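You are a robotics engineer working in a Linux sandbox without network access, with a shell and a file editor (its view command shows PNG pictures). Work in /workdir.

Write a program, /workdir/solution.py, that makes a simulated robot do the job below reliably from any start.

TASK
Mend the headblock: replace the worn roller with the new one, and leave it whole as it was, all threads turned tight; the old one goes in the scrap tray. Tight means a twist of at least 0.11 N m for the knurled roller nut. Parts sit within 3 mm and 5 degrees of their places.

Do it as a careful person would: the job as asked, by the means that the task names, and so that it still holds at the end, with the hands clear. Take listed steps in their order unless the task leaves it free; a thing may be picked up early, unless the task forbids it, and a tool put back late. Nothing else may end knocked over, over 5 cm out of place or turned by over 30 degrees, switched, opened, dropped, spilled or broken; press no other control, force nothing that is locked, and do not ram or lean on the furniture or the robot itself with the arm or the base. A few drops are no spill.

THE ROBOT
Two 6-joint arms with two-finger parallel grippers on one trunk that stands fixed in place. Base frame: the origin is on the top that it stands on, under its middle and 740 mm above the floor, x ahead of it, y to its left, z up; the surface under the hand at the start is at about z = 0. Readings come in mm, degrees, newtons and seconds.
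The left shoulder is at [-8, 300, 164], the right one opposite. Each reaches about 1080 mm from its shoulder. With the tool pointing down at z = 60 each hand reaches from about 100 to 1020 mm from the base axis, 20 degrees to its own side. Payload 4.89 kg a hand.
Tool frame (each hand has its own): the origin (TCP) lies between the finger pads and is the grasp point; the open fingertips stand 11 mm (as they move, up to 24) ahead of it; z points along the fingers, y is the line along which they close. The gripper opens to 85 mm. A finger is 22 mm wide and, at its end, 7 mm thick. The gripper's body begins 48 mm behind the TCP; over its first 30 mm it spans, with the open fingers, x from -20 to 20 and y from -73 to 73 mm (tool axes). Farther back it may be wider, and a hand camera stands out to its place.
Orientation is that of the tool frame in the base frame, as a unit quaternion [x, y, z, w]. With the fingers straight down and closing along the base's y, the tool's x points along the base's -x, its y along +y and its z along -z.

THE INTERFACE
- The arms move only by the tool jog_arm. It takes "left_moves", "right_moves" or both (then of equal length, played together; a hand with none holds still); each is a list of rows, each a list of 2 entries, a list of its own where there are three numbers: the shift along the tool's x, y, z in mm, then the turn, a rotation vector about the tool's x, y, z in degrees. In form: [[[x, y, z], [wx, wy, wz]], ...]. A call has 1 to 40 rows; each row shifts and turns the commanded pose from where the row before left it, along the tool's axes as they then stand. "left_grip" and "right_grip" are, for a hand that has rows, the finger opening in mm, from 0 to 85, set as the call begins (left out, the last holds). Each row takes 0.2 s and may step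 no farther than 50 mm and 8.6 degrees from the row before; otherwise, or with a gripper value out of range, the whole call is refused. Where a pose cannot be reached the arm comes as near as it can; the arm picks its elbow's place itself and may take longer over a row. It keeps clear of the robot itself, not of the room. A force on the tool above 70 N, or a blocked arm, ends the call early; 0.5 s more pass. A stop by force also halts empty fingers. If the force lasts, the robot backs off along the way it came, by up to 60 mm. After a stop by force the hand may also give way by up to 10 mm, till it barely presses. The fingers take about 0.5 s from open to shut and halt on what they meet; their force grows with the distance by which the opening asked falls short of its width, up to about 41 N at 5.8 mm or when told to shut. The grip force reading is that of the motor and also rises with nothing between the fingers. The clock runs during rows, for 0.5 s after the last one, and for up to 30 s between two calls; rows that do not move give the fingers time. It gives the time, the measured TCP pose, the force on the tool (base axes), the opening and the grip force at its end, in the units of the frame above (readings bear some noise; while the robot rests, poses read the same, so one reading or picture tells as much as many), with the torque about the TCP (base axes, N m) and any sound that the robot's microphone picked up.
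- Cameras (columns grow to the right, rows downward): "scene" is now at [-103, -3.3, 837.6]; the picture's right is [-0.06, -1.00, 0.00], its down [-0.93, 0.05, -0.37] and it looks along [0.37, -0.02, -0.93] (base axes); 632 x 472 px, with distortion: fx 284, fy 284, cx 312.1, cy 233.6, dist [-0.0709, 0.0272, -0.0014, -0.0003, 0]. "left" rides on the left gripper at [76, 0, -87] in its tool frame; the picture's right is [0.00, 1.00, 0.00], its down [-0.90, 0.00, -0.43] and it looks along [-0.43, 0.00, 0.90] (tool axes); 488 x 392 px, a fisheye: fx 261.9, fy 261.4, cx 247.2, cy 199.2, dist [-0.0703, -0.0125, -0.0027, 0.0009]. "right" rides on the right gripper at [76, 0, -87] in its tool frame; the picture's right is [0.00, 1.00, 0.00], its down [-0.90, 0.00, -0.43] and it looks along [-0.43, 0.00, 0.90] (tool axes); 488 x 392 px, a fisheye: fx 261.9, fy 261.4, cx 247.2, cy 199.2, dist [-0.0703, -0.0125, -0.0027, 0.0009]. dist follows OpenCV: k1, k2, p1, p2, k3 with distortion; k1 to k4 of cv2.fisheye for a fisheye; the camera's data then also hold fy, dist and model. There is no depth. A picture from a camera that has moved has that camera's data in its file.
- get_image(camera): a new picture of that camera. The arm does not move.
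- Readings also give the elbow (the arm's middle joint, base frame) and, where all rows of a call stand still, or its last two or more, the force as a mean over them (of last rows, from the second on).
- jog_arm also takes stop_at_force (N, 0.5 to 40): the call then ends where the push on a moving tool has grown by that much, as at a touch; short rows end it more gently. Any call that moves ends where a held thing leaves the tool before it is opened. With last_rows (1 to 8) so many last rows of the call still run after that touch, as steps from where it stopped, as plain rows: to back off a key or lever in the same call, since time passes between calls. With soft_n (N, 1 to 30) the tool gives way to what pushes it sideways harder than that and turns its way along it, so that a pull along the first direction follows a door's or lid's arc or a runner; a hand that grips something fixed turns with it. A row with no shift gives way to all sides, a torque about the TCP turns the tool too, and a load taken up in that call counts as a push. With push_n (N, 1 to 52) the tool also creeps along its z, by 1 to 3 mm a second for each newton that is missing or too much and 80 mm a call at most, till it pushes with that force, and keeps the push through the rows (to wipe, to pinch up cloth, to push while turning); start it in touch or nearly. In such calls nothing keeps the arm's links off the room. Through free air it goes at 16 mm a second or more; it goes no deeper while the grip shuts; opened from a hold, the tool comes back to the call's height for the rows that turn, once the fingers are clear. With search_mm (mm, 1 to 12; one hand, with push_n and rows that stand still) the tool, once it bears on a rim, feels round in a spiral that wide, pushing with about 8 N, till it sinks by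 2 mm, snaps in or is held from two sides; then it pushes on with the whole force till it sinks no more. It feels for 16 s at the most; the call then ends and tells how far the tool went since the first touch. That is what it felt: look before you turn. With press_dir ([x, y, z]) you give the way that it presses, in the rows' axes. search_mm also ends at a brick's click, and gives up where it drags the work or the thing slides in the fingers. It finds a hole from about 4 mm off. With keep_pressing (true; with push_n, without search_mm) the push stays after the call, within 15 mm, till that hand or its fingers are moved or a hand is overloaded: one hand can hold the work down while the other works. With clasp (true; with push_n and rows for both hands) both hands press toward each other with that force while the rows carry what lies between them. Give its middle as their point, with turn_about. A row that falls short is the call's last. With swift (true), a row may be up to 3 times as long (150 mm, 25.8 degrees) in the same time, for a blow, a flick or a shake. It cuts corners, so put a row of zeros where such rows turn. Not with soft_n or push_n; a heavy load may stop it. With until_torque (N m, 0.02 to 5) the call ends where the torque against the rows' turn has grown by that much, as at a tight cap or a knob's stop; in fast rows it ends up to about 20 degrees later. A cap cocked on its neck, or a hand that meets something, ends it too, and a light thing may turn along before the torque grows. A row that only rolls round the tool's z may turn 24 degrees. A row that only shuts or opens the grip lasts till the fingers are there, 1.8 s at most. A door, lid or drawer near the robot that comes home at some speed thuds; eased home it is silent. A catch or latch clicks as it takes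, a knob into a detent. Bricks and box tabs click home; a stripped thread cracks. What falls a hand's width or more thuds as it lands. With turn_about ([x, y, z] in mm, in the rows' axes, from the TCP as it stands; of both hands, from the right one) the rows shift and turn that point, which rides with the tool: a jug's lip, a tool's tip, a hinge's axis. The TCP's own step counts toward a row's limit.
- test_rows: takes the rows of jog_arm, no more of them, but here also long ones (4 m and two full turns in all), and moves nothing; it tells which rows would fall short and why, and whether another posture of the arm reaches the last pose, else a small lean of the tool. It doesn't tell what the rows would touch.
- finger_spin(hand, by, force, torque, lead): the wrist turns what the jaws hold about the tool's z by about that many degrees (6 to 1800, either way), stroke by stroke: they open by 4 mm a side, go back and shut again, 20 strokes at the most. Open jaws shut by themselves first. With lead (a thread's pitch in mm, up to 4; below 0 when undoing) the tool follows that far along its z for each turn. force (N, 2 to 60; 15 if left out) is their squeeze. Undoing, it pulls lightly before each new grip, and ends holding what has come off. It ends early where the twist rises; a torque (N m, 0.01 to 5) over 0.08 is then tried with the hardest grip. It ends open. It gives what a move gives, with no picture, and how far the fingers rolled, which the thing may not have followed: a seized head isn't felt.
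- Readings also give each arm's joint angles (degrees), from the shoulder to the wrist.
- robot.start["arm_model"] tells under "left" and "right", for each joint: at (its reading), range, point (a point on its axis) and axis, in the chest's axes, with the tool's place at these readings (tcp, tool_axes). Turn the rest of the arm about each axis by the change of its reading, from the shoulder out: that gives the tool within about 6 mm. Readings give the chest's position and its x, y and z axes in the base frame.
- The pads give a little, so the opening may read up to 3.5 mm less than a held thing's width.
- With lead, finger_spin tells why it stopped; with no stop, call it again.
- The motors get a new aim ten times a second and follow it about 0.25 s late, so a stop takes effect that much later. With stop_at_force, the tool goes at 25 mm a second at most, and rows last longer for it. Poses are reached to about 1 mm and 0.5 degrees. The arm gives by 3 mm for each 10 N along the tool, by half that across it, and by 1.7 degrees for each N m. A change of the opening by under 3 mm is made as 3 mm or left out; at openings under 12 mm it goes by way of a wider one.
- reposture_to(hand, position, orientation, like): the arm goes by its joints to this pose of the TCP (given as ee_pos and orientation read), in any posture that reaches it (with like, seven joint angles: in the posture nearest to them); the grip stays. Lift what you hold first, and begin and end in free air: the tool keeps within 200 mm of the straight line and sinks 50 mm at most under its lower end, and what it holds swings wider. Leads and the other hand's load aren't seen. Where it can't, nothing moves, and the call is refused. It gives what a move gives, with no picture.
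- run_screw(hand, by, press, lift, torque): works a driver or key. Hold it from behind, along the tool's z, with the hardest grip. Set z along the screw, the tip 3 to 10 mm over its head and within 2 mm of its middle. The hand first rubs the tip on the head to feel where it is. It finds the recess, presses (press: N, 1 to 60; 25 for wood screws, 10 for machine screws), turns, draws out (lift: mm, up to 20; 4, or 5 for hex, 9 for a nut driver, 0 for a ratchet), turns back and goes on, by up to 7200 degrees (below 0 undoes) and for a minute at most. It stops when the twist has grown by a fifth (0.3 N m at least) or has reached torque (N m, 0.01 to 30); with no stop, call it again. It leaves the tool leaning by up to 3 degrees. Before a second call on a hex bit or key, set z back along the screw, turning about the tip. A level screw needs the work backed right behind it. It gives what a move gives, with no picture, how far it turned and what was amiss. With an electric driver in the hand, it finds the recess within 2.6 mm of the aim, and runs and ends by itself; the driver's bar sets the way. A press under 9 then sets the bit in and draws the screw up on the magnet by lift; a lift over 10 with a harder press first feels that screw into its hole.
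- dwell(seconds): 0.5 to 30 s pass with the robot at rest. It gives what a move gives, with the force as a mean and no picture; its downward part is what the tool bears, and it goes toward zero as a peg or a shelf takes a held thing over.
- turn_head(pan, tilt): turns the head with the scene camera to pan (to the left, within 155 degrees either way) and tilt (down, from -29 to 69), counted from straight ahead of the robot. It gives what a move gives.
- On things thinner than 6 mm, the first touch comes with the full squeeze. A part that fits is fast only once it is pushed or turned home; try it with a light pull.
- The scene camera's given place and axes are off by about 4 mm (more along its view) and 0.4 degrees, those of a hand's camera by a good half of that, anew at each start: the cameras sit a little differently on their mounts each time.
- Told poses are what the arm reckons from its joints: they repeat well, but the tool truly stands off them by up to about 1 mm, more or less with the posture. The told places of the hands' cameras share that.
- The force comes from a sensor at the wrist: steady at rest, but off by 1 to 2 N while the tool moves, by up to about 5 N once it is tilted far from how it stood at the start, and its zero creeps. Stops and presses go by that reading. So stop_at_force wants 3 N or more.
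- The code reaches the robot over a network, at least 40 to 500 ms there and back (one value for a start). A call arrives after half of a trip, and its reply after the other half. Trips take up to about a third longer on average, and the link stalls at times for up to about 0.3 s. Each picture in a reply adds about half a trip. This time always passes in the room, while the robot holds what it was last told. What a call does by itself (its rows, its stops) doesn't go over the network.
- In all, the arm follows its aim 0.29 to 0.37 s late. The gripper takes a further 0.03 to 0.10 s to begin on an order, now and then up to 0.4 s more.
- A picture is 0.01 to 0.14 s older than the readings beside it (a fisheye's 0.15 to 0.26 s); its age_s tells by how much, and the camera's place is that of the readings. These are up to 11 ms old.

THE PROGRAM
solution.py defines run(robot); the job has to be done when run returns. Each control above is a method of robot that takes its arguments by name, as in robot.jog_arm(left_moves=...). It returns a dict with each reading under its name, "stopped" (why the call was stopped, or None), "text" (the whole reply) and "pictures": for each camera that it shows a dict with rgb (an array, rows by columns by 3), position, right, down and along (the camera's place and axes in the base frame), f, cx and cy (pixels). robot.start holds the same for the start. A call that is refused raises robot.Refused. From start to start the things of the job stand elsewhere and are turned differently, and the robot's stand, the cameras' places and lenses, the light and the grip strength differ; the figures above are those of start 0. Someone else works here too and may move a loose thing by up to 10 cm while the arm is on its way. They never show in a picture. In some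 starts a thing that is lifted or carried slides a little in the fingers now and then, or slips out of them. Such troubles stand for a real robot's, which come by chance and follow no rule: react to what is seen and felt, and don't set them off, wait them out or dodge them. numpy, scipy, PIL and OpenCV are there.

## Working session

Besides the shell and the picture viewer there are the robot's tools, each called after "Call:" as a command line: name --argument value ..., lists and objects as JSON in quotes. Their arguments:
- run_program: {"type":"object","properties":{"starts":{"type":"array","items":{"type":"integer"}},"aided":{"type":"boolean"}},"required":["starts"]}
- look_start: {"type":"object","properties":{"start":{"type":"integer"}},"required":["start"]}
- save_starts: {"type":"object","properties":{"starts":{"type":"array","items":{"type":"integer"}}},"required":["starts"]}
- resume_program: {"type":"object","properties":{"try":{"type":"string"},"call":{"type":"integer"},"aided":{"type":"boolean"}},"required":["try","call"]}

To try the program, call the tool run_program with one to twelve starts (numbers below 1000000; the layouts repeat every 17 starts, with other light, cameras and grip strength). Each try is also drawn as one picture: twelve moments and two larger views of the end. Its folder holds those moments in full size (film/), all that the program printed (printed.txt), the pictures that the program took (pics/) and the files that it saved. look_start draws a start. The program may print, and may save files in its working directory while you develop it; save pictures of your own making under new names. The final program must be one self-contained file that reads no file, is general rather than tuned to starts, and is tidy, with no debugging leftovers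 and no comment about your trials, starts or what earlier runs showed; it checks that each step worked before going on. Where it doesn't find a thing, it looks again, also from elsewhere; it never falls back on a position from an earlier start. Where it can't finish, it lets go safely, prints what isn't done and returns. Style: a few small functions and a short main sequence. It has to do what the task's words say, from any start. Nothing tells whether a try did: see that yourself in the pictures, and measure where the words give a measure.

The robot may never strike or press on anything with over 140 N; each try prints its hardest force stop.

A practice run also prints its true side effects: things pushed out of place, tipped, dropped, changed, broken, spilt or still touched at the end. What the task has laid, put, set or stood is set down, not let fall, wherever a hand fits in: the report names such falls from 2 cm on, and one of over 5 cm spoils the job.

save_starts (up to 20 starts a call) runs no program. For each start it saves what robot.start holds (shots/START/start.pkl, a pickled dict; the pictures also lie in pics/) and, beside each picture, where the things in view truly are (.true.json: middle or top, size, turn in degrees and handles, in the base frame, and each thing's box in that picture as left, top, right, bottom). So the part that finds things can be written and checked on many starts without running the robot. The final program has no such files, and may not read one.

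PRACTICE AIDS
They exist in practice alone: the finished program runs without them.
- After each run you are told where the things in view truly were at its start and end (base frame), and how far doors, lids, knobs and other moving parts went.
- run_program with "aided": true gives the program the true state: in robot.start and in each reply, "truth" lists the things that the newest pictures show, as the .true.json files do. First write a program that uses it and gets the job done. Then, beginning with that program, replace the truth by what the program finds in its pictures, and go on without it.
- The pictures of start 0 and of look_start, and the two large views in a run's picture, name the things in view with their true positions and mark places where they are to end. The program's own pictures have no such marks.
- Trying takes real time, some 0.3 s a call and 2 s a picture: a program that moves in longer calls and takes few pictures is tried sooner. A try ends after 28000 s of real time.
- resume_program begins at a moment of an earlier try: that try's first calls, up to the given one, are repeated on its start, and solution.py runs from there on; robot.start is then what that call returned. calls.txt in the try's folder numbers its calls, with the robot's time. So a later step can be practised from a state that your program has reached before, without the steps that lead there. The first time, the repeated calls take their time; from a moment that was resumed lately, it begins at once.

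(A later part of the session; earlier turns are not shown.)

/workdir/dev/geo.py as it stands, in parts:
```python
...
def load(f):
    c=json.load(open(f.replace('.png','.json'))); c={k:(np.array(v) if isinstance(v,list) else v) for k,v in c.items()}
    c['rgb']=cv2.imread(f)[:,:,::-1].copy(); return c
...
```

```bash
cd /workdir && wc dev/main.py && sed -n 1,330p dev/main.py
```

```text
  854  4988 40943 dev/main.py
"""Replaces the headblock's worn roller with the new one.

The left arm does the work and finds everything with its own camera, by matching the
things' known edges to the picture. A pose is a pair (place, axes); lengths are in mm.
"""
from dataclasses import dataclass
from functools import partial
from typing import Callable

import cv2
import numpy as np
from scipy.optimize import least_squares
from scipy.spatial.transform import Rotation

PLATE = 33.2          # height of the headblock's plate, whose middle is the headblock's origin
FLOORS = (0.0, 15.0, 19.0, PLATE)    # what a thing may lie on: table, board, tray, plate
SHAFT_TOP, PIN_TOP = 75.0, 96.0
THREAD = 7.1          # how far the nut travels on its thread
PITCH = 1.25
TORQUE = 0.16         # N m; tight with a margin
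CARRY = 140.0         # height of the TCP at which a held part clears the headblock
OVERVIEW = 275.0      # height of the TCP for a look round
SIDE_YAW = -90.0      # camera to the left of the fingers
SHAFT_YAW = -30.0     # fingers pass between the headblock's posts and heads
TRIES = 6
STILL = [[0, 0, 0], [0, 0, 0]]
REST = (276.0, 130.0, OVERVIEW)
LOOKOUTS = [(276, -150, 0), (276, 130, 0), (400, 330, 0), (300, 220, -90), (230, -20, -90), (230, -300, -90)]
# What stands on the plate, as x, y, radius and height: posts, guides, heads, capstan and shaft.
FITTINGS = [(1.5, 80, 6, 63), (1.5, -80, 6, 63), (5, 102, 8, 23), (5, -102, 8, 23), (18, 4, 12, 23),
            (18, 30, 12, 23), (18, 58, 12, 23), (12, -38, 3, 32), (-12, -38, 4, 42)]


class Setback(Exception):
    """A step did not work out; it may be tried again."""


# ---------------------------------------------------------------- geometry

def turn(vector):
    """Rotation matrix of a rotation vector in degrees."""
    return cv2.Rodrigues(np.radians(np.asarray(vector, float)))[0]


def spin(angle):
    return turn([0, 0, angle])


def heading(vector):
    return np.degrees(np.arctan2(vector[1], vector[0]))


def tilt(axes):
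    return np.degrees(np.arccos(min(abs(axes[2, 2]), 1)))


def placed(points, pose):
    return points @ pose[1].T + pose[0]


def relative(points, pose):
    return (points - pose[0]) @ pose[1]


def tool_axes(yaw, lean=0.0):
    """Fingers down; a negative lean raises the camera's side."""
    return spin(yaw) @ turn([0, -lean, 0]) @ np.diag([-1.0, 1, -1])


def wrist_yaw(yaw):
    """The same direction within the wrist's range."""
    return (yaw + 225) % 360 - 225


def tip_ahead(opening):
    """How far the fingertips stand ahead of the TCP."""
    return float(np.interp(opening, [26, 34, 54, 70, 85], [24, 23.3, 20.6, 16.5, 11]))


# ---------------------------------------------------------------- the things and their edges

def line(start, end, step=5.0):
    """Short segments along a straight edge."""
    points = np.linspace(start, end, max(2, round(np.linalg.norm(np.subtract(end, start)) / step) + 1))
    return np.stack([points[:-1], points[1:]], 1)


def arc(radius, z, middle=0.0, half=np.pi):
    """Short segments along a level circle, within half of the direction middle."""
    angles = middle + np.linspace(-half, half, max(2, round(half * radius / 1.25) + 1))
    points = np.c_[radius * np.cos(angles), radius * np.sin(angles), np.full_like(angles, z)]
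    return np.stack([points[:-1], points[1:]], 1)


def prism(corners, low, high, eye):
    """Silhouette of an upright prism whose rounded corners are given anticlockwise."""
    sides = []
    for a, b in zip(np.array(corners, float), np.roll(corners, -1, 0)):
        way = (b - a) / np.linalg.norm(b - a)
        z = low if (eye[:2] - a) @ [way[1], -way[0]] > 0 else high
        sides.append(line([*(a + 3 * way), z], [*(b - 3 * way), z]))
    return np.concatenate(sides)


def rectangle(x0, x1, y0, y1):
    return [(x0, y0), (x1, y0), (x1, y1), (x0, y1)]


def disc_edges(height, circles, eye):
    """A disc's rims as far as they show, its flanks and the circles on its near face, of which the first is the rim."""
    radius, near = circles[0], np.copysign(height / 2 - 0.5, eye[2])
    middle, half = np.arctan2(eye[1], eye[0]), np.arccos(radius / max(np.hypot(*eye[:2]), radius))
    if abs(eye[2]) - height / 2 > 0.2 * np.linalg.norm(eye):
        edges = [arc(r, near) for r in circles]
    else:
        edges = [arc(radius, near, middle, half)]
    if np.hypot(*eye[:2]) > 0.15 * np.linalg.norm(eye):
        flanks = radius * np.array([[np.cos(a), np.sin(a)] for a in (middle - half, middle + half)])
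        edges += [arc(radius, -near, middle, half)] + [line([*f, -near], [*f, near], 2.5) for f in flanks]
    return np.concatenate(edges)


def cover_edges(eye):
    stripe = [line([x, -86, 8.3], [x, 86, 8.3]) for x in (-22.0, -17.7)]
    return np.concatenate([prism(rectangle(-26.6, 26.6, -94.6, 94.6), -6.0, 6.9, eye), *stripe])


def plate_edges(eye):
    return prism(rectangle(-64.3, 64.3, -124.2, 124.2), 0, 0, eye)


def headblock_edges(eye):
    swing_arm = prism([(-25.2, -39.5), (-45.5, -93), (-27.5, -95.3), (1.6, -41.7)], 0.8, 3.8, eye)
    head_base = prism(rectangle(4.4, 33.9, -11.9, 69.7), 1.4, 5.0, eye)
    return np.concatenate([plate_edges(eye), swing_arm, head_base])


def covered_edges(eye):
    return np.concatenate([plate_edges(eye), cover_edges(eye - COVER.seat) + COVER.seat])


def tray_edges(eye):
    return prism(rectangle(-49.5, 49.5, -39.5, 39.5), 12.0, 12.0, eye)


@dataclass(eq=False)
class Thing:
    name: str
    edges: Callable                # the edges that show from an eye, all in the thing's own frame
    width: float
    height: float
    seat: tuple = None             # its middle when mounted, in the headblock's frame
    tint: Callable = None          # whether a colour (L, a, b) may be its own
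    is_disc: bool = False
    clarity: float = 0.45          # share of its edges that has to be seen


def disc(name, width, height, circles, level, tint):
    return Thing(name, partial(disc_edges, height, circles), width, height, (-12, -38, level), tint, True)


def is_bare_metal(light, a, b):
    return a < 8 and b < 26


NEW = disc("new roller", 34, 16, (16.9, 9.3, 4.2), 12.8, lambda light, a, b: light < 48 and -5 < a < 7 and b < 14)
WORN = disc("worn roller", 34, 16, (16.7, 9.3, 4.2), 12.8, lambda light, a, b: a > 4 and b > 8)
SPACER = disc("spacer", 22, 9, (11.0, 4.4), 25.3, is_bare_metal)
NUT = disc("nut", 26, 13, (12.2, 4.3), 37.1, is_bare_metal)
COVER = Thing("cover", cover_edges, 54, 16, (-1.8, 0, 61.8), lambda light, a, b: abs(a) < 9 and b < 8, clarity=0.55)
TRAY = Thing("tray", tray_edges, 80, 25, tint=lambda light, a, b: a > 20)
HEADBLOCK = Thing("headblock", headblock_edges, 130, 0, clarity=0.52)
COVERED = Thing("covered headblock", covered_edges, 130, 0, clarity=0.55)
LOOKALIKE = {NUT: SPACER, SPACER: NUT}

LEVEL_TURNS = [spin(a) for a in range(0, 360, 4)]
DISC_TURNS = ([np.eye(3)] + [spin(a) @ turn([0, 45, 0]) for a in range(0, 360, 45)]
              + [spin(a) @ turn([0, 90, 0]) for a in range(0, 180, 15)])


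# ---------------------------------------------------------------- seeing

def sample(image, uv):
    flat = np.asarray(uv, np.float32).reshape(-1, uv.shape[-2], 2)
    return cv2.remap(image, flat, None, cv2.INTER_LINEAR).reshape(uv.shape[:-1] + image.shape[2:])


def tensor(lab, blur):
    """Colour structure tensor (xx, xy, yy) of an image."""
    smooth = cv2.GaussianBlur(lab, (0, 0), blur)
    gx, gy = (cv2.Sobel(smooth, -1, *order, scale=0.125) for order in ((1, 0), (0, 1)))
    return np.dstack([(gx * gx).sum(2), (gx * gy).sum(2), (gy * gy).sum(2)])


def level_grid(middle, count, step):
    ticks = np.arange(-count, count + 1.0) * step
    return np.dstack([*np.meshgrid(ticks, ticks), np.zeros((len(ticks), len(ticks)))]) + middle


class View:
    """A picture of the hand camera. The mount is the camera's shift and turn from its told pose."""

    def __init__(self, picture, tool, opening, mount):
        self.picture, self.tool, self.opening, self.mount = picture, tool, opening, mount
        self.lab = cv2.cvtColor(np.asarray(picture["rgb"], np.float32) / 255, cv2.COLOR_RGB2Lab)
        self.tensor = tensor(self.lab, 0.7)
        self.axes = np.array([picture[key] for key in ("right", "down", "along")], float).T
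        self.eye = np.array(picture["position"], float)
        self.open = np.pad(np.ones(np.subtract(self.lab.shape[:2], 8), np.uint8), 4)

    def project(self, points, mount=None):
        mount, lens = self.mount if mount is None else mount, self.picture
        q = relative(points, (self.eye + self.axes @ mount[:3], self.axes @ turn(mount[3:])))
        r = np.hypot(q[..., 0], q[..., 1]) + 1e-9
        angle = np.minimum(np.arctan2(r, q[..., 2]), 1.5)
        bent = angle * np.polyval([*lens["dist"][::-1], 1], angle ** 2) / r
        return q[..., :2] * bent[..., None] * [lens["f"], lens["fy"]] + [lens["cx"], lens["cy"]]

    def edges(self, thing, pose):
        return placed(thing.edges(relative(self.eye, pose)), pose)

    def hide(self, thing, pose):
        """From now on, leave out what lies behind the thing."""
        hull = cv2.convexHull(self.project(self.edges(thing, pose)).reshape(-1, 2).astype(np.int32))
        cv2.fillConvexPoly(self.open, hull, 0)
        cv2.polylines(self.open, [hull], True, 0, 7)

    def shows(self, points):
        """Which points lie in the picture and are not hidden by the gripper."""
        ray = points - self.eye
        seen = (sample(self.open, self.project(points)) > 0) & (ray @ self.axes[:, 2] > 0.5 * np.linalg.norm(ray, axis=-1))
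        eye, ray = relative(self.eye, self.tool), ray @ self.tool[1]
        front, back = (eye + ray * np.minimum((eye[0] - x) / np.maximum(-ray[..., :1], 1e-3), 1) for x in (13, -13))
        at_fingers = (front[..., 0] < 13.1) & (front[..., 2] < tip_ahead(self.opening) + 3)
        return seen & ~(at_fingers & ((abs(back[..., 1]) > self.opening / 2 - 1.5) | (back[..., 2] < -30)))

    def colour(self, thing, pose):
        inside = pose[0] + 0.8 * (self.edges(thing, pose).mean(1) - pose[0])
        return np.median(sample(self.lab, self.project(inside)), 0)

    def bare(self, points):
        """Which points show the green table top."""
        redness = cv2.medianBlur(np.ascontiguousarray(self.lab[..., 1]), 5)
        return sample(redness, self.project(points)) < 0.35 * np.percentile(redness, 10)

    def match(self, segments, reach, mount):
        """For each segment: a point on the nearby edge that runs its way, the normal and how clear it is."""
        ends = self.project(segments, mount)
        normal = (ends[:, 1] - ends[:, 0])[:, ::-1] * [1, -1]
        normal /= np.linalg.norm(normal, axis=1, keepdims=True) + 1e-9
        middle, steps = self.project(segments.mean(1), mount), np.arange(-np.ceil(reach) - 1, np.ceil(reach) + 2)
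        xx, xy, yy = np.moveaxis(sample(self.tensor, middle[:, None] + steps[:, None] * normal[:, None]), 2, 0)
        u, v = normal[:, :1], normal[:, 1:]
        across = np.maximum(xx * u * u + 2 * xy * u * v + yy * v * v, 0)
        before, peak, after = np.sqrt([across[:, :-2], across[:, 1:-1], across[:, 2:]])
        offset = steps[1:-1] + np.clip(0.5 * (after - before) / np.maximum(2 * peak - before - after, 1e-6), -1, 1)
        clear = (across / (xx + yy + 2))[:, 1:-1] ** 3 * ((peak >= before) & (peak > after))
        best = np.arange(len(middle)), np.argmax(clear * peak ** 0.3 * np.exp(-(offset / reach) ** 2), 1)
        return middle + offset[best][:, None] * normal, normal, clear[best]


def scan(view, thing, turns, middle, half, step):
    """Likely poses of the thing at the height of middle and within half of it, as (score, pose)."""
    shapes = [view.edges(thing, (middle, axes)) - view.eye for axes in turns]
    depth = np.median(shapes[0][..., 2])
    shapes = [(s[..., :2] * depth / s[..., 2:] + (view.eye - middle)[:2]) / step for s in shapes]
    rim, count = int(max(abs(s).max() for s in shapes)) + 2, int(half / step)
    plane = level_grid([*middle[:2], view.eye[2] + depth], count + rim, step)
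    xx, xy, yy = cv2.split(tensor(sample(view.lab, view.project(plane)), 1.0))
    field = np.dstack([yy - xx, -2 * xy]) * (view.shows(plane) / (xx + yy + 3))[..., None]
    scores = []
    for shape in shapes:
        angle = 2 * np.arctan2(*(shape[:, 1] - shape[:, 0]).T[::-1])
        pixels = np.round(shape.mean(1) + rim).astype(int)
        kernel = np.zeros((2 * rim + 1, 2 * rim + 1, 2), np.float32)
        np.add.at(kernel, (pixels[:, 1], pixels[:, 0]), np.c_[np.cos(angle), np.sin(angle)] / (len(shape) + 10))
        scores.append(cv2.matchTemplate(field.astype(np.float32), kernel, cv2.TM_CCORR))
    best, which, places = np.max(scores, 0), np.argmax(scores, 0), level_grid(middle, count, step)
    peaks = (best == cv2.dilate(best, np.ones((11, 11)))) & (best > 0.15)
    hits = [(score, (place, turns[i])) for score, place, i in zip(best[peaks], places[peaks], which[peaks])]
    return sorted(hits, key=lambda hit: -hit[0])


def fit(views, thing, pose, slack, mount_slack=(0,) * 6, frame=np.eye(3)):
    """Pull a pose onto the edges in the views; slack tells how far it may shift and turn in the frame.

    Returns the share of the thing's edges that were seen, the pose and the camera's mount.
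    """
    slack = np.r_[slack, mount_slack].astype(float)
    free, change = slack > 0, np.zeros(12)

    def current():
        return pose[0] + frame @ change[:3], turn(frame @ change[3:6]) @ pose[1]

    def misses(values):
        change[free] = values
        return np.concatenate([((view.project(placed(points, current()), view.mount + change[6:]) - target) * normal).sum(1)
                               for view, points, target, normal, _ in matches])

    def residuals(values):
        miss = misses(values)
        return np.r_[miss * np.sqrt(clear / (0.25 + (miss / reach) ** 2)), values / slack[free]]

    for reach in (4, 3, 2, 1.5):
        matches, total = [], 0
        for view in views:
            segments = view.edges(thing, current())
            total += len(segments)
            segments = segments[view.shows(segments.mean(1))]
            if len(segments):
                matches.append((view, relative(segments.mean(1), current()),
                                *view.match(segments, reach, view.mount + change[6:])))
        if not matches:
            return 0.0, pose, views[0].mount
        clear = np.concatenate([match[4] for match in matches])
        miss = misses(least_squares(residuals, change[free], x_scale=slack[free], ftol=1e-4).x)
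    return clear @ np.exp(-0.5 * miss ** 2) / max(len(miss), 0.4 * total), current(), views[0].mount + change[6:]


def slack_of(thing):
    if thing.is_disc:
        return 5, 5, 5, 8, 8, 8
    return (5, 5, 0, 0, 0, 3) if thing in (HEADBLOCK, COVERED) else (5, 5, 4, 4, 4, 3)


def find(view, thing, middles, half):
    """Poses of the thing within half of any of the middles, the clearest first."""
    turns, step = (DISC_TURNS, 1.0) if thing.is_disc else (LEVEL_TURNS, 2.5)
    hits = [hit for middle in middles for hit in scan(view, thing, turns, np.array(middle, float), half, step)]
    poses = [pose for _, pose in sorted(hits, key=lambda hit: -hit[0])[:60]
```

```bash
cd /workdir && sed -n 330,620p dev/main.py
```

```text
    poses = [pose for _, pose in sorted(hits, key=lambda hit: -hit[0])[:60]
             if thing.tint is None or thing.tint(*view.colour(thing, pose))]
    found = []
    for pose in poses[:4]:
        if not thing.is_disc:
            near = [spin(flip + a) @ pose[1] for flip in (0, 180) for a in range(-3, 4)]
            pose = (scan(view, thing, near, pose[0], 10, 1.0) + [(0, pose)])[0][1]
        found.append(fit([view], thing, pose, slack_of(thing))[:2])
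    return [pose for clarity, pose in sorted(found, key=lambda hit: -hit[0]) if clarity > thing.clarity]


def settle(views, thing, pose):
    """Fit a loose thing to the views, and take it as lying flat on a floor where it looks so."""
    clarity, pose, _ = fit(views, thing, pose, slack_of(thing))
    level = min((floor + thing.height / 2 for floor in FLOORS), key=lambda z: abs(z - pose[0][2]))
    if abs(level - pose[0][2]) > 4:
        level = pose[0][2]
    flat = fit(views, thing, (np.r_[pose[0][:2], level], spin(heading(pose[1][:, 0]))), (3, 3, 0, 0, 0, 2))[:2]
    return flat if tilt(pose[1]) < (22 if thing.is_disc else 4) or flat[0] > 0.95 * clarity else (clarity, pose)


def crossing(views, places):
    """The point where the lines of sight to these places meet."""
    ways = [(place - view.eye) / np.linalg.norm(place - view.eye) for view, place in zip(views, places)]
    across = [np.eye(3) - np.outer(way, way) for way in ways]
    return np.linalg.solve(sum(across), sum(matrix @ place for matrix, place in zip(across, places)))


# ---------------------------------------------------------------- moving

def pose_of(state, hand):
    return np.array(state[hand + "_ee_pos"], float), Rotation.from_quat(state[hand + "_orientation"]).as_matrix()


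def rows_along(poses):
    return [[relative(b[0], a).tolist(), Rotation.from_matrix(a[1].T @ b[1]).as_rotvec(degrees=True).tolist()]
            for a, b in zip(poses, poses[1:])]


class Hand:
    """The left hand, its camera and what it holds."""

    def __init__(self, robot):
        self.robot, self.state = robot, robot.start
        self.mount = np.zeros(6)
        self.gate = None           # ways between the headblock and the open table lead through here
        self.held = None
        self.grasp = None          # pose of the held thing in the tool's frame
        self.slid = False
        self.replies = ""          # the robot's replies, which tell what it has heard

    @property
    def pose(self):
        return pose_of(self.state, "left")

    @property
    def opening(self):
        return self.state["left_grip_width"]

    @property
    def carried(self):
        return placed(self.grasp[0], self.pose), self.pose[1] @ self.grasp[1]

    def angles(self):
        """Yaw and lean of the tool, the yaw counted as the wrist has turned."""
        axes, joints = self.pose[1], self.state["left_joint angles"]
        yaw = heading(axes[:, 1]) - 90
        return yaw + 360 * round((joints[-1] - joints[0] - yaw) / 360), -np.degrees(np.arcsin(axes[2, 0]))

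    def jog(self, rows, **options):
        """Play the rows; returns why they were stopped, if they were."""
        for first in range(0, len(rows), 40):
            self.state = self.robot.jog_arm(left_moves=rows[first:first + 40], **options)
            self.replies += self.state["text"]
            if self.held and ("left the tool" in (self.state["stopped"] or "") or self.opening < self.held.width - 3):
                raise Setback(f"the {self.held.name} slipped from the fingers")
            if self.state["stopped"]:
                break
        return self.state["stopped"]

    def slide(self, place, step, **options):
        start, axes = self.pose
        count = int(np.linalg.norm(place - start) / step) + 1
        return self.jog(rows_along([(p, axes) for p in np.linspace(start, place, count + 1)]), **options)

    def rise(self, by, step=5):
        return self.slide(self.pose[0] + [0, 0, by], step)

    def lower(self, place, wary_from):
        """Go down to the place, slowly from that height on; returns whether something was touched."""
        if self.pose[0][2] > wary_from and self.slide(np.r_[place[:2], wary_from], 5, stop_at_force=7):
            return True
        return bool(self.slide(place, 1.5, stop_at_force=6))

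    def travel(self, place, yaw, lean=0.0):
        """Go up, across and down to the place."""
        start, angles, gate = self.pose[0], np.array(self.angles()), self.gate
        height, corners = max(start[2], place[2], CARRY), [start[:2], place[:2]]
        if gate is not None and (start[1] - gate[1]) * (place[1] - gate[1]) < 0 and max(start[0], place[0]) > gate[0] + 65:
            corners.insert(1, gate)
        way = [np.r_[start, angles], np.r_[start[:2], height, angles]]
        way += [np.r_[corner, height, yaw, lean] for corner in corners[1:]] + [np.r_[place, yaw, lean]]
        poses = [self.pose]
        for a, b in zip(way, way[1:]):
            count = int(np.ceil(max(np.linalg.norm((b - a)[:3]) / 40, np.linalg.norm((b - a)[3:]) / 8)))
            poses += [(p[:3], tool_axes(*p[3:])) for p in np.linspace(a, b, count + 1)[len(poses) > 1:]]
        stopped = self.jog(rows_along(poses) + [STILL])
        if not stopped and np.linalg.norm(self.pose[0] - place) > 4:
            stopped = self.slide(place, 20)
        if stopped or np.linalg.norm(self.pose[0] - place) > 8 or abs(self.angles()[0] - yaw) > 4:
            raise Setback(f"the hand did not get where it was sent ({stopped or 'out of reach'})")

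    def look(self, place, yaw):
        """Take a picture from there, and see in it how a held thing sits."""
        self.travel(np.array(place, float), yaw)
        view = View(self.robot.get_image(camera="left")["pictures"]["left"], self.pose, self.opening, self.mount)
        if self.held:
            self.check_grasp(view)
            view.hide(self.held, self.carried)
        return view

    def check_grasp(self, view):
        (place, axes), tool = self.carried, self.pose[1]
        starts = [(place, axes)] + [pose for _, pose in scan(view, self.held, [axes], place, 8, 0.7)[:2]]
        fits = [fit([view], self.held, start, (3, 2, 0, 0, 4, 1), frame=tool) for start in starts]
        clarity, pose, _ = max(fits, key=lambda result: result[0])
        self.slid |= clarity < 0.35 or abs((pose[0] - place) @ tool[:, 0]) > 3 or tilt(axes.T @ pose[1]) > 7
        if clarity >= 0.35:
            self.grasp = relative(pose[0], self.pose), tool.T @ pose[1]

    def grip(self, thing, pose):
        self.jog([STILL], left_grip=0)
        if abs(self.opening - thing.width) > 1.8:
            raise Setback(f"the fingers did not close on the {thing.name}")
        self.held, self.slid = thing, False
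        self.grasp = relative(pose[0], self.pose), self.pose[1].T @ pose[1]

    def release(self, opening):
        self.held = None
        self.jog([STILL], left_grip=opening)

    def twist(self, by, **options):
        """Turn the nut in the jaws along its thread; returns why that stopped, if it did."""
        self.held = None
        self.state = self.robot.finger_spin(hand="left", by=by, force=25, lead=float(np.copysign(PITCH, by)), **options)
        return self.state["stopped"]


def park_right_arm(robot, state):
    """Swing the right arm up and round its base, out of the left arm's way."""
    start, axes = pose_of(state, "right")
    base = np.array([60.0, -420.0])
    polar = np.linspace([np.linalg.norm(start[:2] - base), heading(start[:2] - base)], [292, 62], 16)
    heights = np.minimum(np.linspace(450, 710, 16), 650)
    swing = [np.r_[base + spin(angle)[:2, 0] * radius, z] for (radius, angle), z in zip(polar, heights)]
    places = [*np.linspace(start, swing[0], 10), *swing[1:]]
    state = robot.jog_arm(right_moves=rows_along([(place, axes) for place in places]))
    if np.linalg.norm(pose_of(state, "right")[0] - swing[-1]) > 30:
        raise Setback("the right arm did not get out of the way")
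    return state


# ---------------------------------------------------------------- the job

def resting_height(thing, axes):
    """How high the thing's middle stands over what it rests on."""
    angle = np.radians(tilt(axes))
    return thing.width / 2 * np.sin(angle) + thing.height / 2 * np.cos(angle)


def jaw_opening(thing):
    return thing.width + (9 if thing.width > 30 and thing.is_disc else 13)


class Job:
    def __init__(self, robot):
        self.hand = Hand(robot)
        self.poses = {}                              # where the things were last seen or left
        self.mounted = {COVER, NUT, SPACER, WORN}
        self.table = None                            # a view of the open table

    def seat(self, part):
        return placed(np.array(part.seat, float), self.poses[HEADBLOCK]), self.poses[HEADBLOCK][1]

    def leeway(self, places):
        """How far places are from the arm's base, the trunk and the corner beyond the headblock, where the leaflet stands."""
        x, y, gate = places[..., 0], places[..., 1], self.hand.gate
        corner = 450 - x if gate is None else np.maximum(gate[0] + 85 - x, y - gate[1] + 60)
        return np.min([np.hypot(x - 60, y - 420) - 205, np.hypot(x, y) - 90, corner, 690 - x], 0)

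    def sweep(self, thing, levels):
        """Look round from one lookout after another, and yield what may be the thing."""
        near = self.poses[thing][0][:2] if thing in self.poses else self.hand.gate
        lookouts = LOOKOUTS if near is None else sorted(LOOKOUTS, key=lambda at: np.linalg.norm(near - at[:2]) - at[2])
        half = 60 if thing.is_disc else 150
        for x, y, yaw in lookouts:
            view = self.hand.look([x, y, OVERVIEW], yaw)
            ticks = np.arange(half - 300, 300, 2 * half)
            middles = [[x + dx, y + dy, z] for dx in ticks for dy in ticks for z in levels]
            yield from (pose for pose in find(view, thing, middles, half + 4) if self.leeway(pose[0]) > 0)

    def measure(self, thing, place):
        """The pose of the thing from two close views, or None if it is not near that place."""
        aside = max(np.array([[70, -40], [-70, -40], [0, -80]]), key=lambda offset: self.leeway(place[:2] + offset))
        views, places = [], []
        for offset in (aside, 0):
            views.append(self.hand.look([*(place[:2] + offset), max(CARRY, place[2] + 65)], SIDE_YAW))
            found = find(views[-1], thing, [place], 40)
            if not found:
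                return None
            place, axes = found[0]
            places.append(place)
        clarity, pose = settle(views, thing, (crossing(views, places), axes))
        if thing in LOOKALIKE and settle(views, LOOKALIKE[thing], pose)[0] > clarity:
            return None
        return pose if clarity > thing.clarity and -4 < pose[0][2] - resting_height(thing, pose[1]) < 95 else None

    def locate(self, thing):
        """Find a loose thing: first where it was, then all round."""
        pose = self.measure(thing, self.poses[thing][0]) if thing in self.poses else None
        levels = [thing.height / 2 + z for z in (np.mean(FLOORS[:3]), PLATE + 5)]
        sightings = self.sweep(thing, levels)
        while pose is None:
            sighting = next(sightings, None)
            if sighting is None:
                raise Setback(f"the {thing.name} is nowhere to be seen")
            pose = self.measure(thing, sighting[0])
        self.poses[thing] = pose
        return pose

    def look_at_seat(self, part, aside=0):
        place, axes = self.seat(part)
        height, yaw = (CARRY, SHAFT_YAW) if part.is_disc else (CARRY + 25, SIDE_YAW)
        return self.hand.look([*(place - aside * axes[:, 0])[:2], height], wrist_yaw(heading(axes[:, 0]) + yaw))

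    def sight_headblock(self, part, model=HEADBLOCK):
        """Look down on the part's seat and see where the headblock stands now; returns the view."""
        for _ in range(2):
            view, (place, axes) = self.look_at_seat(part), self.poses[HEADBLOCK]
            near = scan(view, model, [spin(a) @ axes for a in range(-8, 9)], place, 20, 1.0)
            clarity, pose, _ = fit([view], model, near[0][1] if near else (place, axes), slack_of(model))
            if clarity > model.clarity:
                self.poses[HEADBLOCK] = pose
                return view
            pose = next(self.sweep(HEADBLOCK, [PLATE]), (place, axes))
            flipped = pose[1][:, 0] @ axes[:, 0] < 0
            self.poses[HEADBLOCK] = pose[0], spin(180 * flipped) @ pose[1]
        raise Setback("the headblock is not to be made out")

    def calibrate(self, cover):
        """See the covered headblock from three sides, which tells how the camera sits on the hand."""
        views, poses = [], []
        for yaw in (90, 0, -90):
            views.append(self.hand.look([*cover[0][:2], CARRY + 20], yaw))
            found = find(views[-1], COVER, [[*cover[0][:2], PLATE + COVER.seat[2]]], 25)
            if not found:
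                return False
            poses.append(found[0])
        middle = np.r_[(poses[0][0] + poses[2][0])[:2] / 2, PLATE + COVER.seat[2]]
        for view in views:
            view.mount = np.r_[np.mean([(middle - pose[0]) @ v.axes for v, pose in zip(views, poses)], 0), 0, 0, 0]
        axes = spin(heading(poses[0][1][:, 0]))
        clarity, pose, mount = fit(views, COVERED, (middle - axes @ COVER.seat, axes), slack_of(COVERED), (2, 2, 2, 0.3, 0.3, 0.3))
        if clarity > COVERED.clarity:
            self.poses[HEADBLOCK], self.hand.mount, self.hand.gate = pose, mount, pose[0][:2] + [0, 240]
        return HEADBLOCK in self.poses

    def prepare(self):
        self.hand.travel(np.array(REST), 0)
        self.hand.state = park_right_arm(self.hand.robot, self.hand.state)
        if not any(self.calibrate(cover) for cover in self.sweep(COVER, [PLATE + COVER.seat[2]])):
            raise Setback("the headblock is nowhere to be seen")
        self.survey_table()

    def survey_table(self):
        self.table = self.hand.look([400, max(self.hand.gate[1] + 220, 250), OVERVIEW], 0)

    def free_spot(self, part):
        """The spot of bare table nearest to the headblock that has room for the part and the hand."""
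        room, gate = (115 if part is COVER else 65), self.hand.gate
        grid = level_grid([*self.table.tool[0][:2], 0], 80, 4.0)
        free = self.table.bare(grid) & self.table.shows(grid)
        for thing, pose in self.poses.items():
            if thing is not part and thing is not HEADBLOCK:
                size = np.ptp(thing.edges(np.array([0, 0, 1e3])).reshape(-1, 3), axis=0) / 2
                free &= (abs(relative(grid, pose)[..., :2]) > size[:2]).any(-1)
        clearance = 4 * cv2.distanceTransform(np.pad(free, 1).astype(np.uint8), cv2.DIST_L2, 5)[1:-1, 1:-1]
        clearance[(self.leeway(grid) < 125) | (grid[..., 1] < gate[1])] = 0
        worth = np.minimum(clearance, room) - 0.05 * np.linalg.norm(grid[..., :2] - gate, axis=-1)
        best = np.unravel_index(np.argmax(worth), worth.shape)
        if clearance[best] < room - 25:
```

```bash
cd /workdir && sed -n 620,900p dev/main.py; cat dev/wrap.py; cat dev/ed.py; cat dev/sum.sh dev/lg.sh dev/pv.py
```

```text
        if clearance[best] < room - 25:
            self.survey_table()
            raise Setback(f"there is no room on the table for the {part.name}")
        return grid[best]

    def obstacles(self, part):
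        """Points on top of what stands about: the other things, the headblock's fittings and the trunk."""
        above, headblock = np.array([0, 0, 1e3]), self.poses[HEADBLOCK]
        things = {**self.poses, **{other: self.seat(other) for other in self.mounted}}
        edges = [placed(thing.edges(above), pose) for thing, pose in things.items() if thing is not part]
        edges += [placed(arc(radius, top) + [x, y, 0], headblock) for x, y, radius, top in FITTINGS]
        return np.concatenate(edges + [arc(75, 300)])[:, 0]

    def grip_yaw(self, part, pose, place):
        """The direction in which the hand can grip the part with the least in its way."""
        if not part.is_disc:
            yaws = [wrist_yaw(heading(pose[1][:, 0]) + SIDE_YAW)]
        elif tilt(pose[1]) > 4:
            yaws = [wrist_yaw(heading(pose[1][:, 2]) + flip) for flip in (0, 180)]
        else:
            yaws = range(-180, 91, 15)
        points, half = self.obstacles(part), jaw_opening(part) / 2

        def cost(yaw):
            x, y, z = relative(points, (place, tool_axes(yaw))).T
            fingers = (abs(x) < 14) & (abs(y) < half + 11) & (z < tip_ahead(part.width) + 1)
            links = (abs(x) < 22) & (abs(y) < half + 35) & (z < -10)
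            camera = (0 < x) & (x < 105) & (abs(y) < 35) & (z < -55)
            return np.sum(fingers | links | camera) + abs(yaw + 60) / 200 + 100 * (not -195 < yaw < 100)

        return min(yaws, key=cost)

    def pick(self, part, pose, yaw=None):
        """Grip the part where it is, and lift it."""
        hand, (middle, axes) = self.hand, pose
        bottom = middle[2] - resting_height(part, axes)
        tips = max(middle[2] - 4.5, bottom + 1.5) if part.is_disc else middle[2] - 6
        place = np.r_[middle[:2], tips + tip_ahead(part.width)]
        hand.travel(np.r_[middle[:2], hand.pose[0][2]], self.grip_yaw(part, pose, place) if yaw is None else yaw)
        hand.release(jaw_opening(part))
        if hand.lower(place, place[2] + 12):
            hand.rise(1.5)
            if hand.pose[0][2] - tip_ahead(part.width) > middle[2] + 2:
                raise Setback(f"the fingers met something on the way to the {part.name}")
        if part is NUT and yaw is not None:
            self.unscrew(pose)
        else:
            hand.grip(part, pose)
        if hand.rise(35):
            raise Setback(f"the {part.name} does not come free")

    def unscrew(self, pose):
        hand = self.hand
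        offset = relative(pose[0], hand.pose)
        for _ in range(6):
            stopped = hand.twist(-900)
            if stopped:
                break
        if "come off" not in (stopped or ""):
            raise Setback(f"the nut did not come off ({stopped})")
        hand.grip(NUT, (placed(offset, hand.pose), pose[1]))

    def fetch(self, part):
        """Get the part into the fingers, lying level."""
        if part in self.mounted:
            self.sight_headblock(part, HEADBLOCK if part.is_disc else COVERED)
            self.mounted.remove(part)
            self.poses[part] = self.seat(part)
            return self.pick(part, self.seat(part), self.hand.angles()[0])
        for _ in range(3):
            pose, seat = self.locate(part), self.seat(part)
            if part.is_disc and np.linalg.norm((pose[0] - seat[0])[:2]) < 6:
                return self.pick(part, pose, wrist_yaw(heading(seat[1][:, 0]) + SHAFT_YAW))
            self.pick(part, pose)
            if tilt(pose[1]) < 4:
                return None
            self.lay_aside()
        raise Setback(f"the {part.name} does not lie flat")

    def set_down(self, floor, yaw, lean=0.0):
        """Lower the held part until it rests on the floor there, and let go."""
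        hand, part, axes = self.hand, self.hand.held, tool_axes(yaw, lean)
        place = floor + [0, 0, resting_height(part, axes @ hand.grasp[1])] - axes @ hand.grasp[0]
        hand.travel(np.r_[place[:2], CARRY], yaw, lean)
        if not hand.lower(place - [0, 0, 9], place[2] + 13) or hand.pose[0][2] > place[2] + 14:
            raise Setback(f"the {part.name} did not come to rest where it should")
        middle, axes = hand.carried
        self.poses[part] = np.r_[middle[:2], floor[2] + part.height / 2], np.eye(3) if part.is_disc else axes
        hand.release(jaw_opening(part))
        hand.rise(30, step=10)

    def lay_aside(self):
        """Put the held part on the table; one that is held on edge is leant over, so that it comes to lie flat."""
        hand, part = self.hand, self.hand.held
        axis = hand.grasp[1][:, 2]
        if abs(axis[2]) > 0.25:
            axis = axis * -np.sign(axis[2])
        elif (hand.pose[1] @ axis)[0] > 0:
            axis = -axis
        lean = np.degrees(np.arctan2(-axis[0], -axis[2]))
        spot = self.free_spot(part)
        view = hand.look([*spot[:2], CARRY], SIDE_YAW)
        around = level_grid(spot, 10, 4.0)
        if np.sum(view.shows(around) & ~view.bare(around)) > 60:
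            self.survey_table()
            spot = self.free_spot(part)
        self.set_down(spot, SIDE_YAW, np.clip(lean, -45, 40) if abs(lean) > 7 else 0)

    def take_off(self, part):
        self.fetch(part)
        self.lay_aside()

    def scrap(self, part):
        self.fetch(part)
        tray = self.locate(TRAY)
        floor = placed(np.array([0, 0, 4 - TRAY.height / 2]), tray)
        self.set_down(floor, wrist_yaw(SIDE_YAW))
        tray = self.locate(TRAY)
        inside = relative(self.locate(part)[0], tray)
        if (abs(inside) > [42, 32, 12]).any():
            raise Setback(f"the {part.name} is not in the tray")

    def aim(self, part):
        """Bring the held part over its seat; returns where the TCP will be once it is seated."""
        hand = self.hand
        if part.is_disc:
            self.sight_headblock(part)
        elif fit([self.look_at_seat(part, 60)], HEADBLOCK, self.poses[HEADBLOCK], (0.2, 0.1, 0, 0, 0, 0.1))[0] < 0.35:
            raise Setback("the headblock has moved")
        if hand.slid:
            raise Setback(f"the {part.name} has slid in the fingers")
        (seat, axes), yaw = self.seat(part), hand.angles()[0]
        if not part.is_disc:
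            yaw = wrist_yaw(yaw + heading(axes[:, 0]) - heading(hand.carried[1][:, 0]))
        place = seat - tool_axes(yaw) @ hand.grasp[0]
        hand.travel(np.r_[place[:2], CARRY], yaw)
        return place

    def thread(self, place, top, tolerance, feel_anyway=False):
        """Lower the held part over a shaft or pins that end at top, feeling for them where it catches."""
        hand = self.hand
        hand.lower(place - [0, 0, 3], top + hand.held.height / 2 + hand.grasp[0][2] + 4)
        for attempt in range(5):
            if hand.pose[0][2] > place[2] + tolerance or (feel_anyway and not attempt):
                hand.jog([STILL] * 3, push_n=9, search_mm=3)
        if abs(hand.pose[0][2] - place[2]) > tolerance + 2 * (hand.pose[0][2] < place[2]):
            raise Setback(f"the {hand.held.name} does not go on")

    def confirm_seated(self, part):
        self.poses[part] = self.seat(part)
        view = self.sight_headblock(part, HEADBLOCK if part.is_disc else COVERED)
        seat = self.seat(part)
        clarity, pose, _ = fit([view], part, seat, (0.1, 0.1, 4, 2, 2, 1))
        if clarity < 0.3 or np.linalg.norm(pose[0] - seat[0]) > 2.5 or tilt(pose[1]) > (6 if part.is_disc else 3):
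            raise Setback(f"the {part.name} does not sit in its place")
        self.mounted.add(part)

    def slip_on(self, part):
        self.fetch(part)
        self.thread(self.aim(part), SHAFT_TOP, 2)
        self.hand.release(jaw_opening(part))
        self.confirm_seated(part)

    def screw_on(self, part):
        self.fetch(part)
        self.thread(self.aim(part) + [0, 0, THREAD], SHAFT_TOP, 1.8, feel_anyway=True)
        self.poses[part] = self.seat(part)
        for _ in range(4):
            stopped = self.hand.twist(1080, torque=TORQUE)
            if stopped:
                break
        if "torque asked for" not in (stopped or ""):
            raise Setback(f"the nut did not come tight ({stopped})")
        self.confirm_seated(part)

    def snap_on(self, part):
        hand = self.hand
        self.sight_headblock(NUT)
        self.fetch(part)
        place = self.aim(part)
        hand.replies = ""
        self.thread(place, PIN_TOP, 3.2)
        for push in (30, 48):
            if "snap" not in hand.replies:
                hand.jog([STILL] * 5, push_n=push)
        if "snap" not in hand.replies and hand.pose[0][2] > place[2] + 1.5:
            raise Setback("the cover does not snap home")
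        hand.release(jaw_opening(part))
        self.confirm_seated(part)

    def recover(self):
        """After a setback: get clear, and put down whatever is still in the fingers."""
        hand = self.hand
        if hand.held and hand.opening < hand.held.width - 3:
            self.poses[hand.held] = np.r_[hand.carried[0][:2], PLATE], np.eye(3)
            hand.held = None
        if hand.held:
            hand.rise(np.clip(CARRY - hand.pose[0][2], 0, 45))
            self.lay_aside()
        elif hand.pose[0][2] < CARRY - 5:
            hand.release(max(hand.opening, 38))
            hand.rise(CARRY - hand.pose[0][2], step=10)

    def persist(self, step):
        """Try a step until it has worked; returns whether it did."""
        for attempt in range(TRIES):
            try:
                if attempt:
                    self.recover()
                step()
                return True
            except (Setback, self.hand.robot.Refused) as trouble:
                print("Setback:", trouble)
        return False

    def withdraw(self):
        self.recover()
        self.hand.travel(np.array(REST), 0)


def run(robot):
    job = Job(robot)
    steps = [("find the headblock", job.prepare),
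             ("take off the cover", partial(job.take_off, COVER)),
             ("unscrew the nut", partial(job.take_off, NUT)),
             ("take off the spacer", partial(job.take_off, SPACER)),
             ("put the worn roller in the scrap tray", partial(job.scrap, WORN)),
             ("fit the new roller", partial(job.slip_on, NEW)),
             ("refit the spacer", partial(job.slip_on, SPACER)),
             ("screw the nut tight", partial(job.screw_on, NUT)),
             ("refit the cover", partial(job.snap_on, COVER))]
    while steps and job.persist(steps[0][1]):
        steps.pop(0)
    job.persist(job.withdraw)
    print("Not done: " + ", ".join(name for name, _ in steps) if steps else "The headblock is mended.")


# ---- practice logging (not part of the final program)
import pickle as _pk, time as _t, traceback as _tb
_log = open('log.txt', 'w')
def _w(*a): print(*a, file=_log, flush=True)
def _f(v, n=1): return ','.join('%.*f' % (n, x) for x in np.ravel(v))
_S = dict(n=0, pic=0, truth={}, job=None)
_N = {'new roller': 'new roller', 'worn roller': 'worn roller', 'spacer': 'roller spacer', 'nut': 'knurled roller nut', 'cover': 'head cover', 'tray': 'scrap tray', 'headblock': 'headblock', 'covered headblock': 'headblock'}
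class _R:
    def __init__(s, r): s._r = r; s.start = r.start; s.Refused = r.Refused
    def __getattr__(s, name):
        def call(**k):
            _S['n'] += 1
            r = getattr(s._r, name)(**k)
            if name == 'get_image':
                t = r.get('truth', []); t = t['things'] if isinstance(t, dict) else t
                _S['truth'] = {o['name']: o for o in t if 'centre' in o}; _S['pic'] += 1
                h = _S['job'].hand; p = dict(r['pictures']['left']); p['rgb'] = cv2.imencode('.png', p['rgb'])[1]
                _pk.dump(dict(pic=p, tool=h.pose, opening=h.opening, mount=h.mount, truth=_S['truth'], held=h.held and h.held.name, grasp=h.grasp), open('p%03d.pkl' % _S['pic'], 'wb'))
                _w('#%d p%d' % (_S['n'], _S['pic']), _f(h.pose[0], 0), 'yaw %.0f' % h.angles()[0])
            elif 'left_ee_pos' in r:
                ex = [l[:150] for l in r['text'].split('\n') if not l.startswith(('left', 'right', 'time', 'chest', 'head pan', 'stops so far'))]
                o = {a: b for a, b in k.items() if not a.endswith('moves') and a != 'hand'}
                _w('  #%d %s' % (_S['n'], name[:3]), 't%.0f' % r['time_s'], _f(r['left_ee_pos']), 'F', _f(r['left_force'], 0), 'w%.1f' % r['left_grip_width'], ' '.join('%s=%.3g' % (a[:6], b) for a, b in o.items()), *ex)
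            return r
        return call
def _d(thing, pose):
    t = _S['truth'].get(_N[thing.name])
    return '%s tilt %.1f hd %.1f' % (_f(pose[0]), tilt(pose[1]), heading(pose[1][:, 0])) + (' err %s T%s' % (_f(pose[0] - t['centre']), t['tilt']) if t else '')
_fit = fit
def fit(views, thing, pose, slack, *a, **k):
    r = _fit(views, thing, pose, slack, *a, **k)
    import sys; who = sys._getframe(1).f_code.co_name
    if who not in ('check_grasp',) and (who != 'find' or r[0] > 0.35): _w('    fit', who, thing.name, 'q%.2f' % r[0], _d(thing, r[1]), _f(r[2], 2) if a else '')
    if who == 'check_grasp': _S['gq'] = max(_S.get('gq', 0), r[0])
    return r
_cg = Hand.check_grasp
def _check(self, view):
    _S['gq'] = 0; _cg(self, view); _w('    grasp', self.held.name, 'q%.2f' % _S['gq'], _f(self.grasp[0]), 'tilt %.1f' % tilt(self.grasp[1]), 'SLID' if self.slid else '')
Hand.check_grasp = _check
_persist = Job.persist
def _p(self, step):
    _S['job'] = self
    def s():
        _w('== step', getattr(step, 'func', step).__name__, *[a.name for a in getattr(step, 'args', [])], 'at call', _S['n'])
        try: step()
        except Exception as e: _w('!! SETBACK', e); raise
    return _persist(self, s)
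Job.persist = _p
_run = run
def run(robot):
    t = _t.process_time(); _run(_R(robot)); _w('cpu %.0f' % (_t.process_time() - t), 'pics', _S['pic'])
import sys
class F:
    def __init__(s,p='/workdir/dev/main.py'): s.p=p; s.s=open(p).read()
    def rep(s,a,b):
        assert s.s.count(a)==1,(s.s.count(a),a); s.s=s.s.replace(a,b)
    def between(s,a,b,new):
        assert s.s.count(a)==1,(s.s.count(a),a); i=s.s.index(a); j=s.s.index(b,i+1); s.s=s.s[:i]+new+s.s[j:]
    def save(s,wrap=True):
        open(s.p,'w').write(s.s); open('/workdir/solution.py','w').write(s.s+(open('/workdir/dev/wrap.py').read() if wrap else '')); compile(s.s,'m','exec')
#!/bin/bash
for d in /workdir/runs/$1_*; do echo "$(basename $d): $(grep -c '^#' $d/log.txt) pics; search $(grep -c 'search=' $d/log.txt); $(grep 'SETBACK' $d/log.txt | cut -c12-70 | uniq -c | tr -s ' ' | tr '\n' ';')"; done
#!/bin/bash
# usage: lg.sh rundir from_pattern nlines
awk -v p="$2" '$0~p{f=1} f' /workdir/runs/$1/log.txt | grep -v "fit find" | sed 's/stopped in row \([0-9]*\) (left hand): the force.*/TOUCH \1/; s/the left tool went since the first touch/went/; s/stopped in row [0-9]* (left hand)//' | cut -c1-${W:-135} | head -${3:-30}
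import sys; sys.path.insert(0,'/workdir/dev')
from geo import *
ims=[]
for a in sys.argv[2:]:
    run,ids=a.split(':')
    for i in ids.split(','):
        im=cv2.imdecode(pickle.load(open('/workdir/runs/%s/p%03d.pkl'%(run,int(i)),'rb'))['pic']['rgb'],-1); cv2.putText(im,run[-4:]+' p'+i,(4,12),0,0.45,(255,255,0),1); ims.append(im)
sheet(ims,int(sys.argv[1]),'/workdir/v/a.png')
```

```bash
cd /workdir && ls; ls runs | tail -30; python3 - <<'E'
import pickle,numpy as np
for s in range(17):
    try:
        d=pickle.load(open(f'shots/{s}/start.pkl','rb'))
        print(s,np.round(d['left_ee_pos']),np.round(d['right_ee_pos']),np.round(d['right_orientation'],2), np.round(d['chest position']) if 'chest position' in d else '')
    except Exception as e: print(s,e)
E
```

```text
dev
log.txt
pics
runs
shots
solution.py
start0
v
002_start15
003_start1
004_start1
005_start1
006_start1
007_start1
008_start17
008_start19
008_start20
008_start21
008_start22
008_start30
009_start19
010_start19
010_start20
010_start30
011_start20
012_start25
012_start31
012_start33
0 [561. -18. 342.] [ 373. -418.  329.] [-0.  1.  0.  0.] [ -0.   0. 164.]
1 [628.  -4. 262.] [ 286. -380.  276.] [0. 1. 0. 0.] [  0.   0. 164.]
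2 [475.   6. 276.] [ 282. -382.  266.] [-0.  1.  0.  0.] [  0.  -0. 164.]
3 [388. -15. 349.] [ 486. -448.  347.] [-0.  1.  0.  0.] [ -0.   0. 164.]
4 [467.  83. 342.] [ 537. -474.  342.] [0. 1. 0. 0.] [  0.  -0. 164.]
5 [561.  -5. 327.] [ 370. -422.  362.] [ 0.  1. -0.  0.] [  0.  -0. 164.]
6 [561.  18. 356.] [ 303. -366.  324.] [0. 1. 0. 0.] [ -0.   0. 164.]
7 [473. -43. 279.] [ 372. -420.  317.] [-0.  1.  0.  0.] [ -0.  -0. 164.]
8 [384. -58. 306.] [ 223. -318.  347.] [0. 1. 0. 0.] [  0.  -0. 164.]
9 [474.  -4. 296.] [ 316. -789.  336.] [0. 1. 0. 0.] [  0.   0. 164.]
10 [474. -34. 262.] [ 425. -438.  266.] [ 0.  1.  0. -0.] [  0.  -0. 164.]
11 [474. -32. 301.] [ 385. -409.  333.] [0. 1. 0. 0.] [ -0.   0. 164.]
12 [385. -54. 359.] [ 377. -415.  335.] [0. 1. 0. 0.] [  0.   0. 164.]
13 [559. -54. 309.] [ 358. -431.  354.] [-0.  1.  0.  0.] [ -0.   0. 164.]
14 [381. -74. 363.] [ 436. -464.  264.] [-0.  1.  0.  0.] [  0.  -0. 164.]
15 [560.  26. 365.] [ 392. -402.  367.] [-0.  1. -0.  0.] [  0.  -0. 164.]
16 [640. 175. 268.] [ 499. -257.  308.] [ 0.  1. -0.  0.] [  0.   0. 164.]
```

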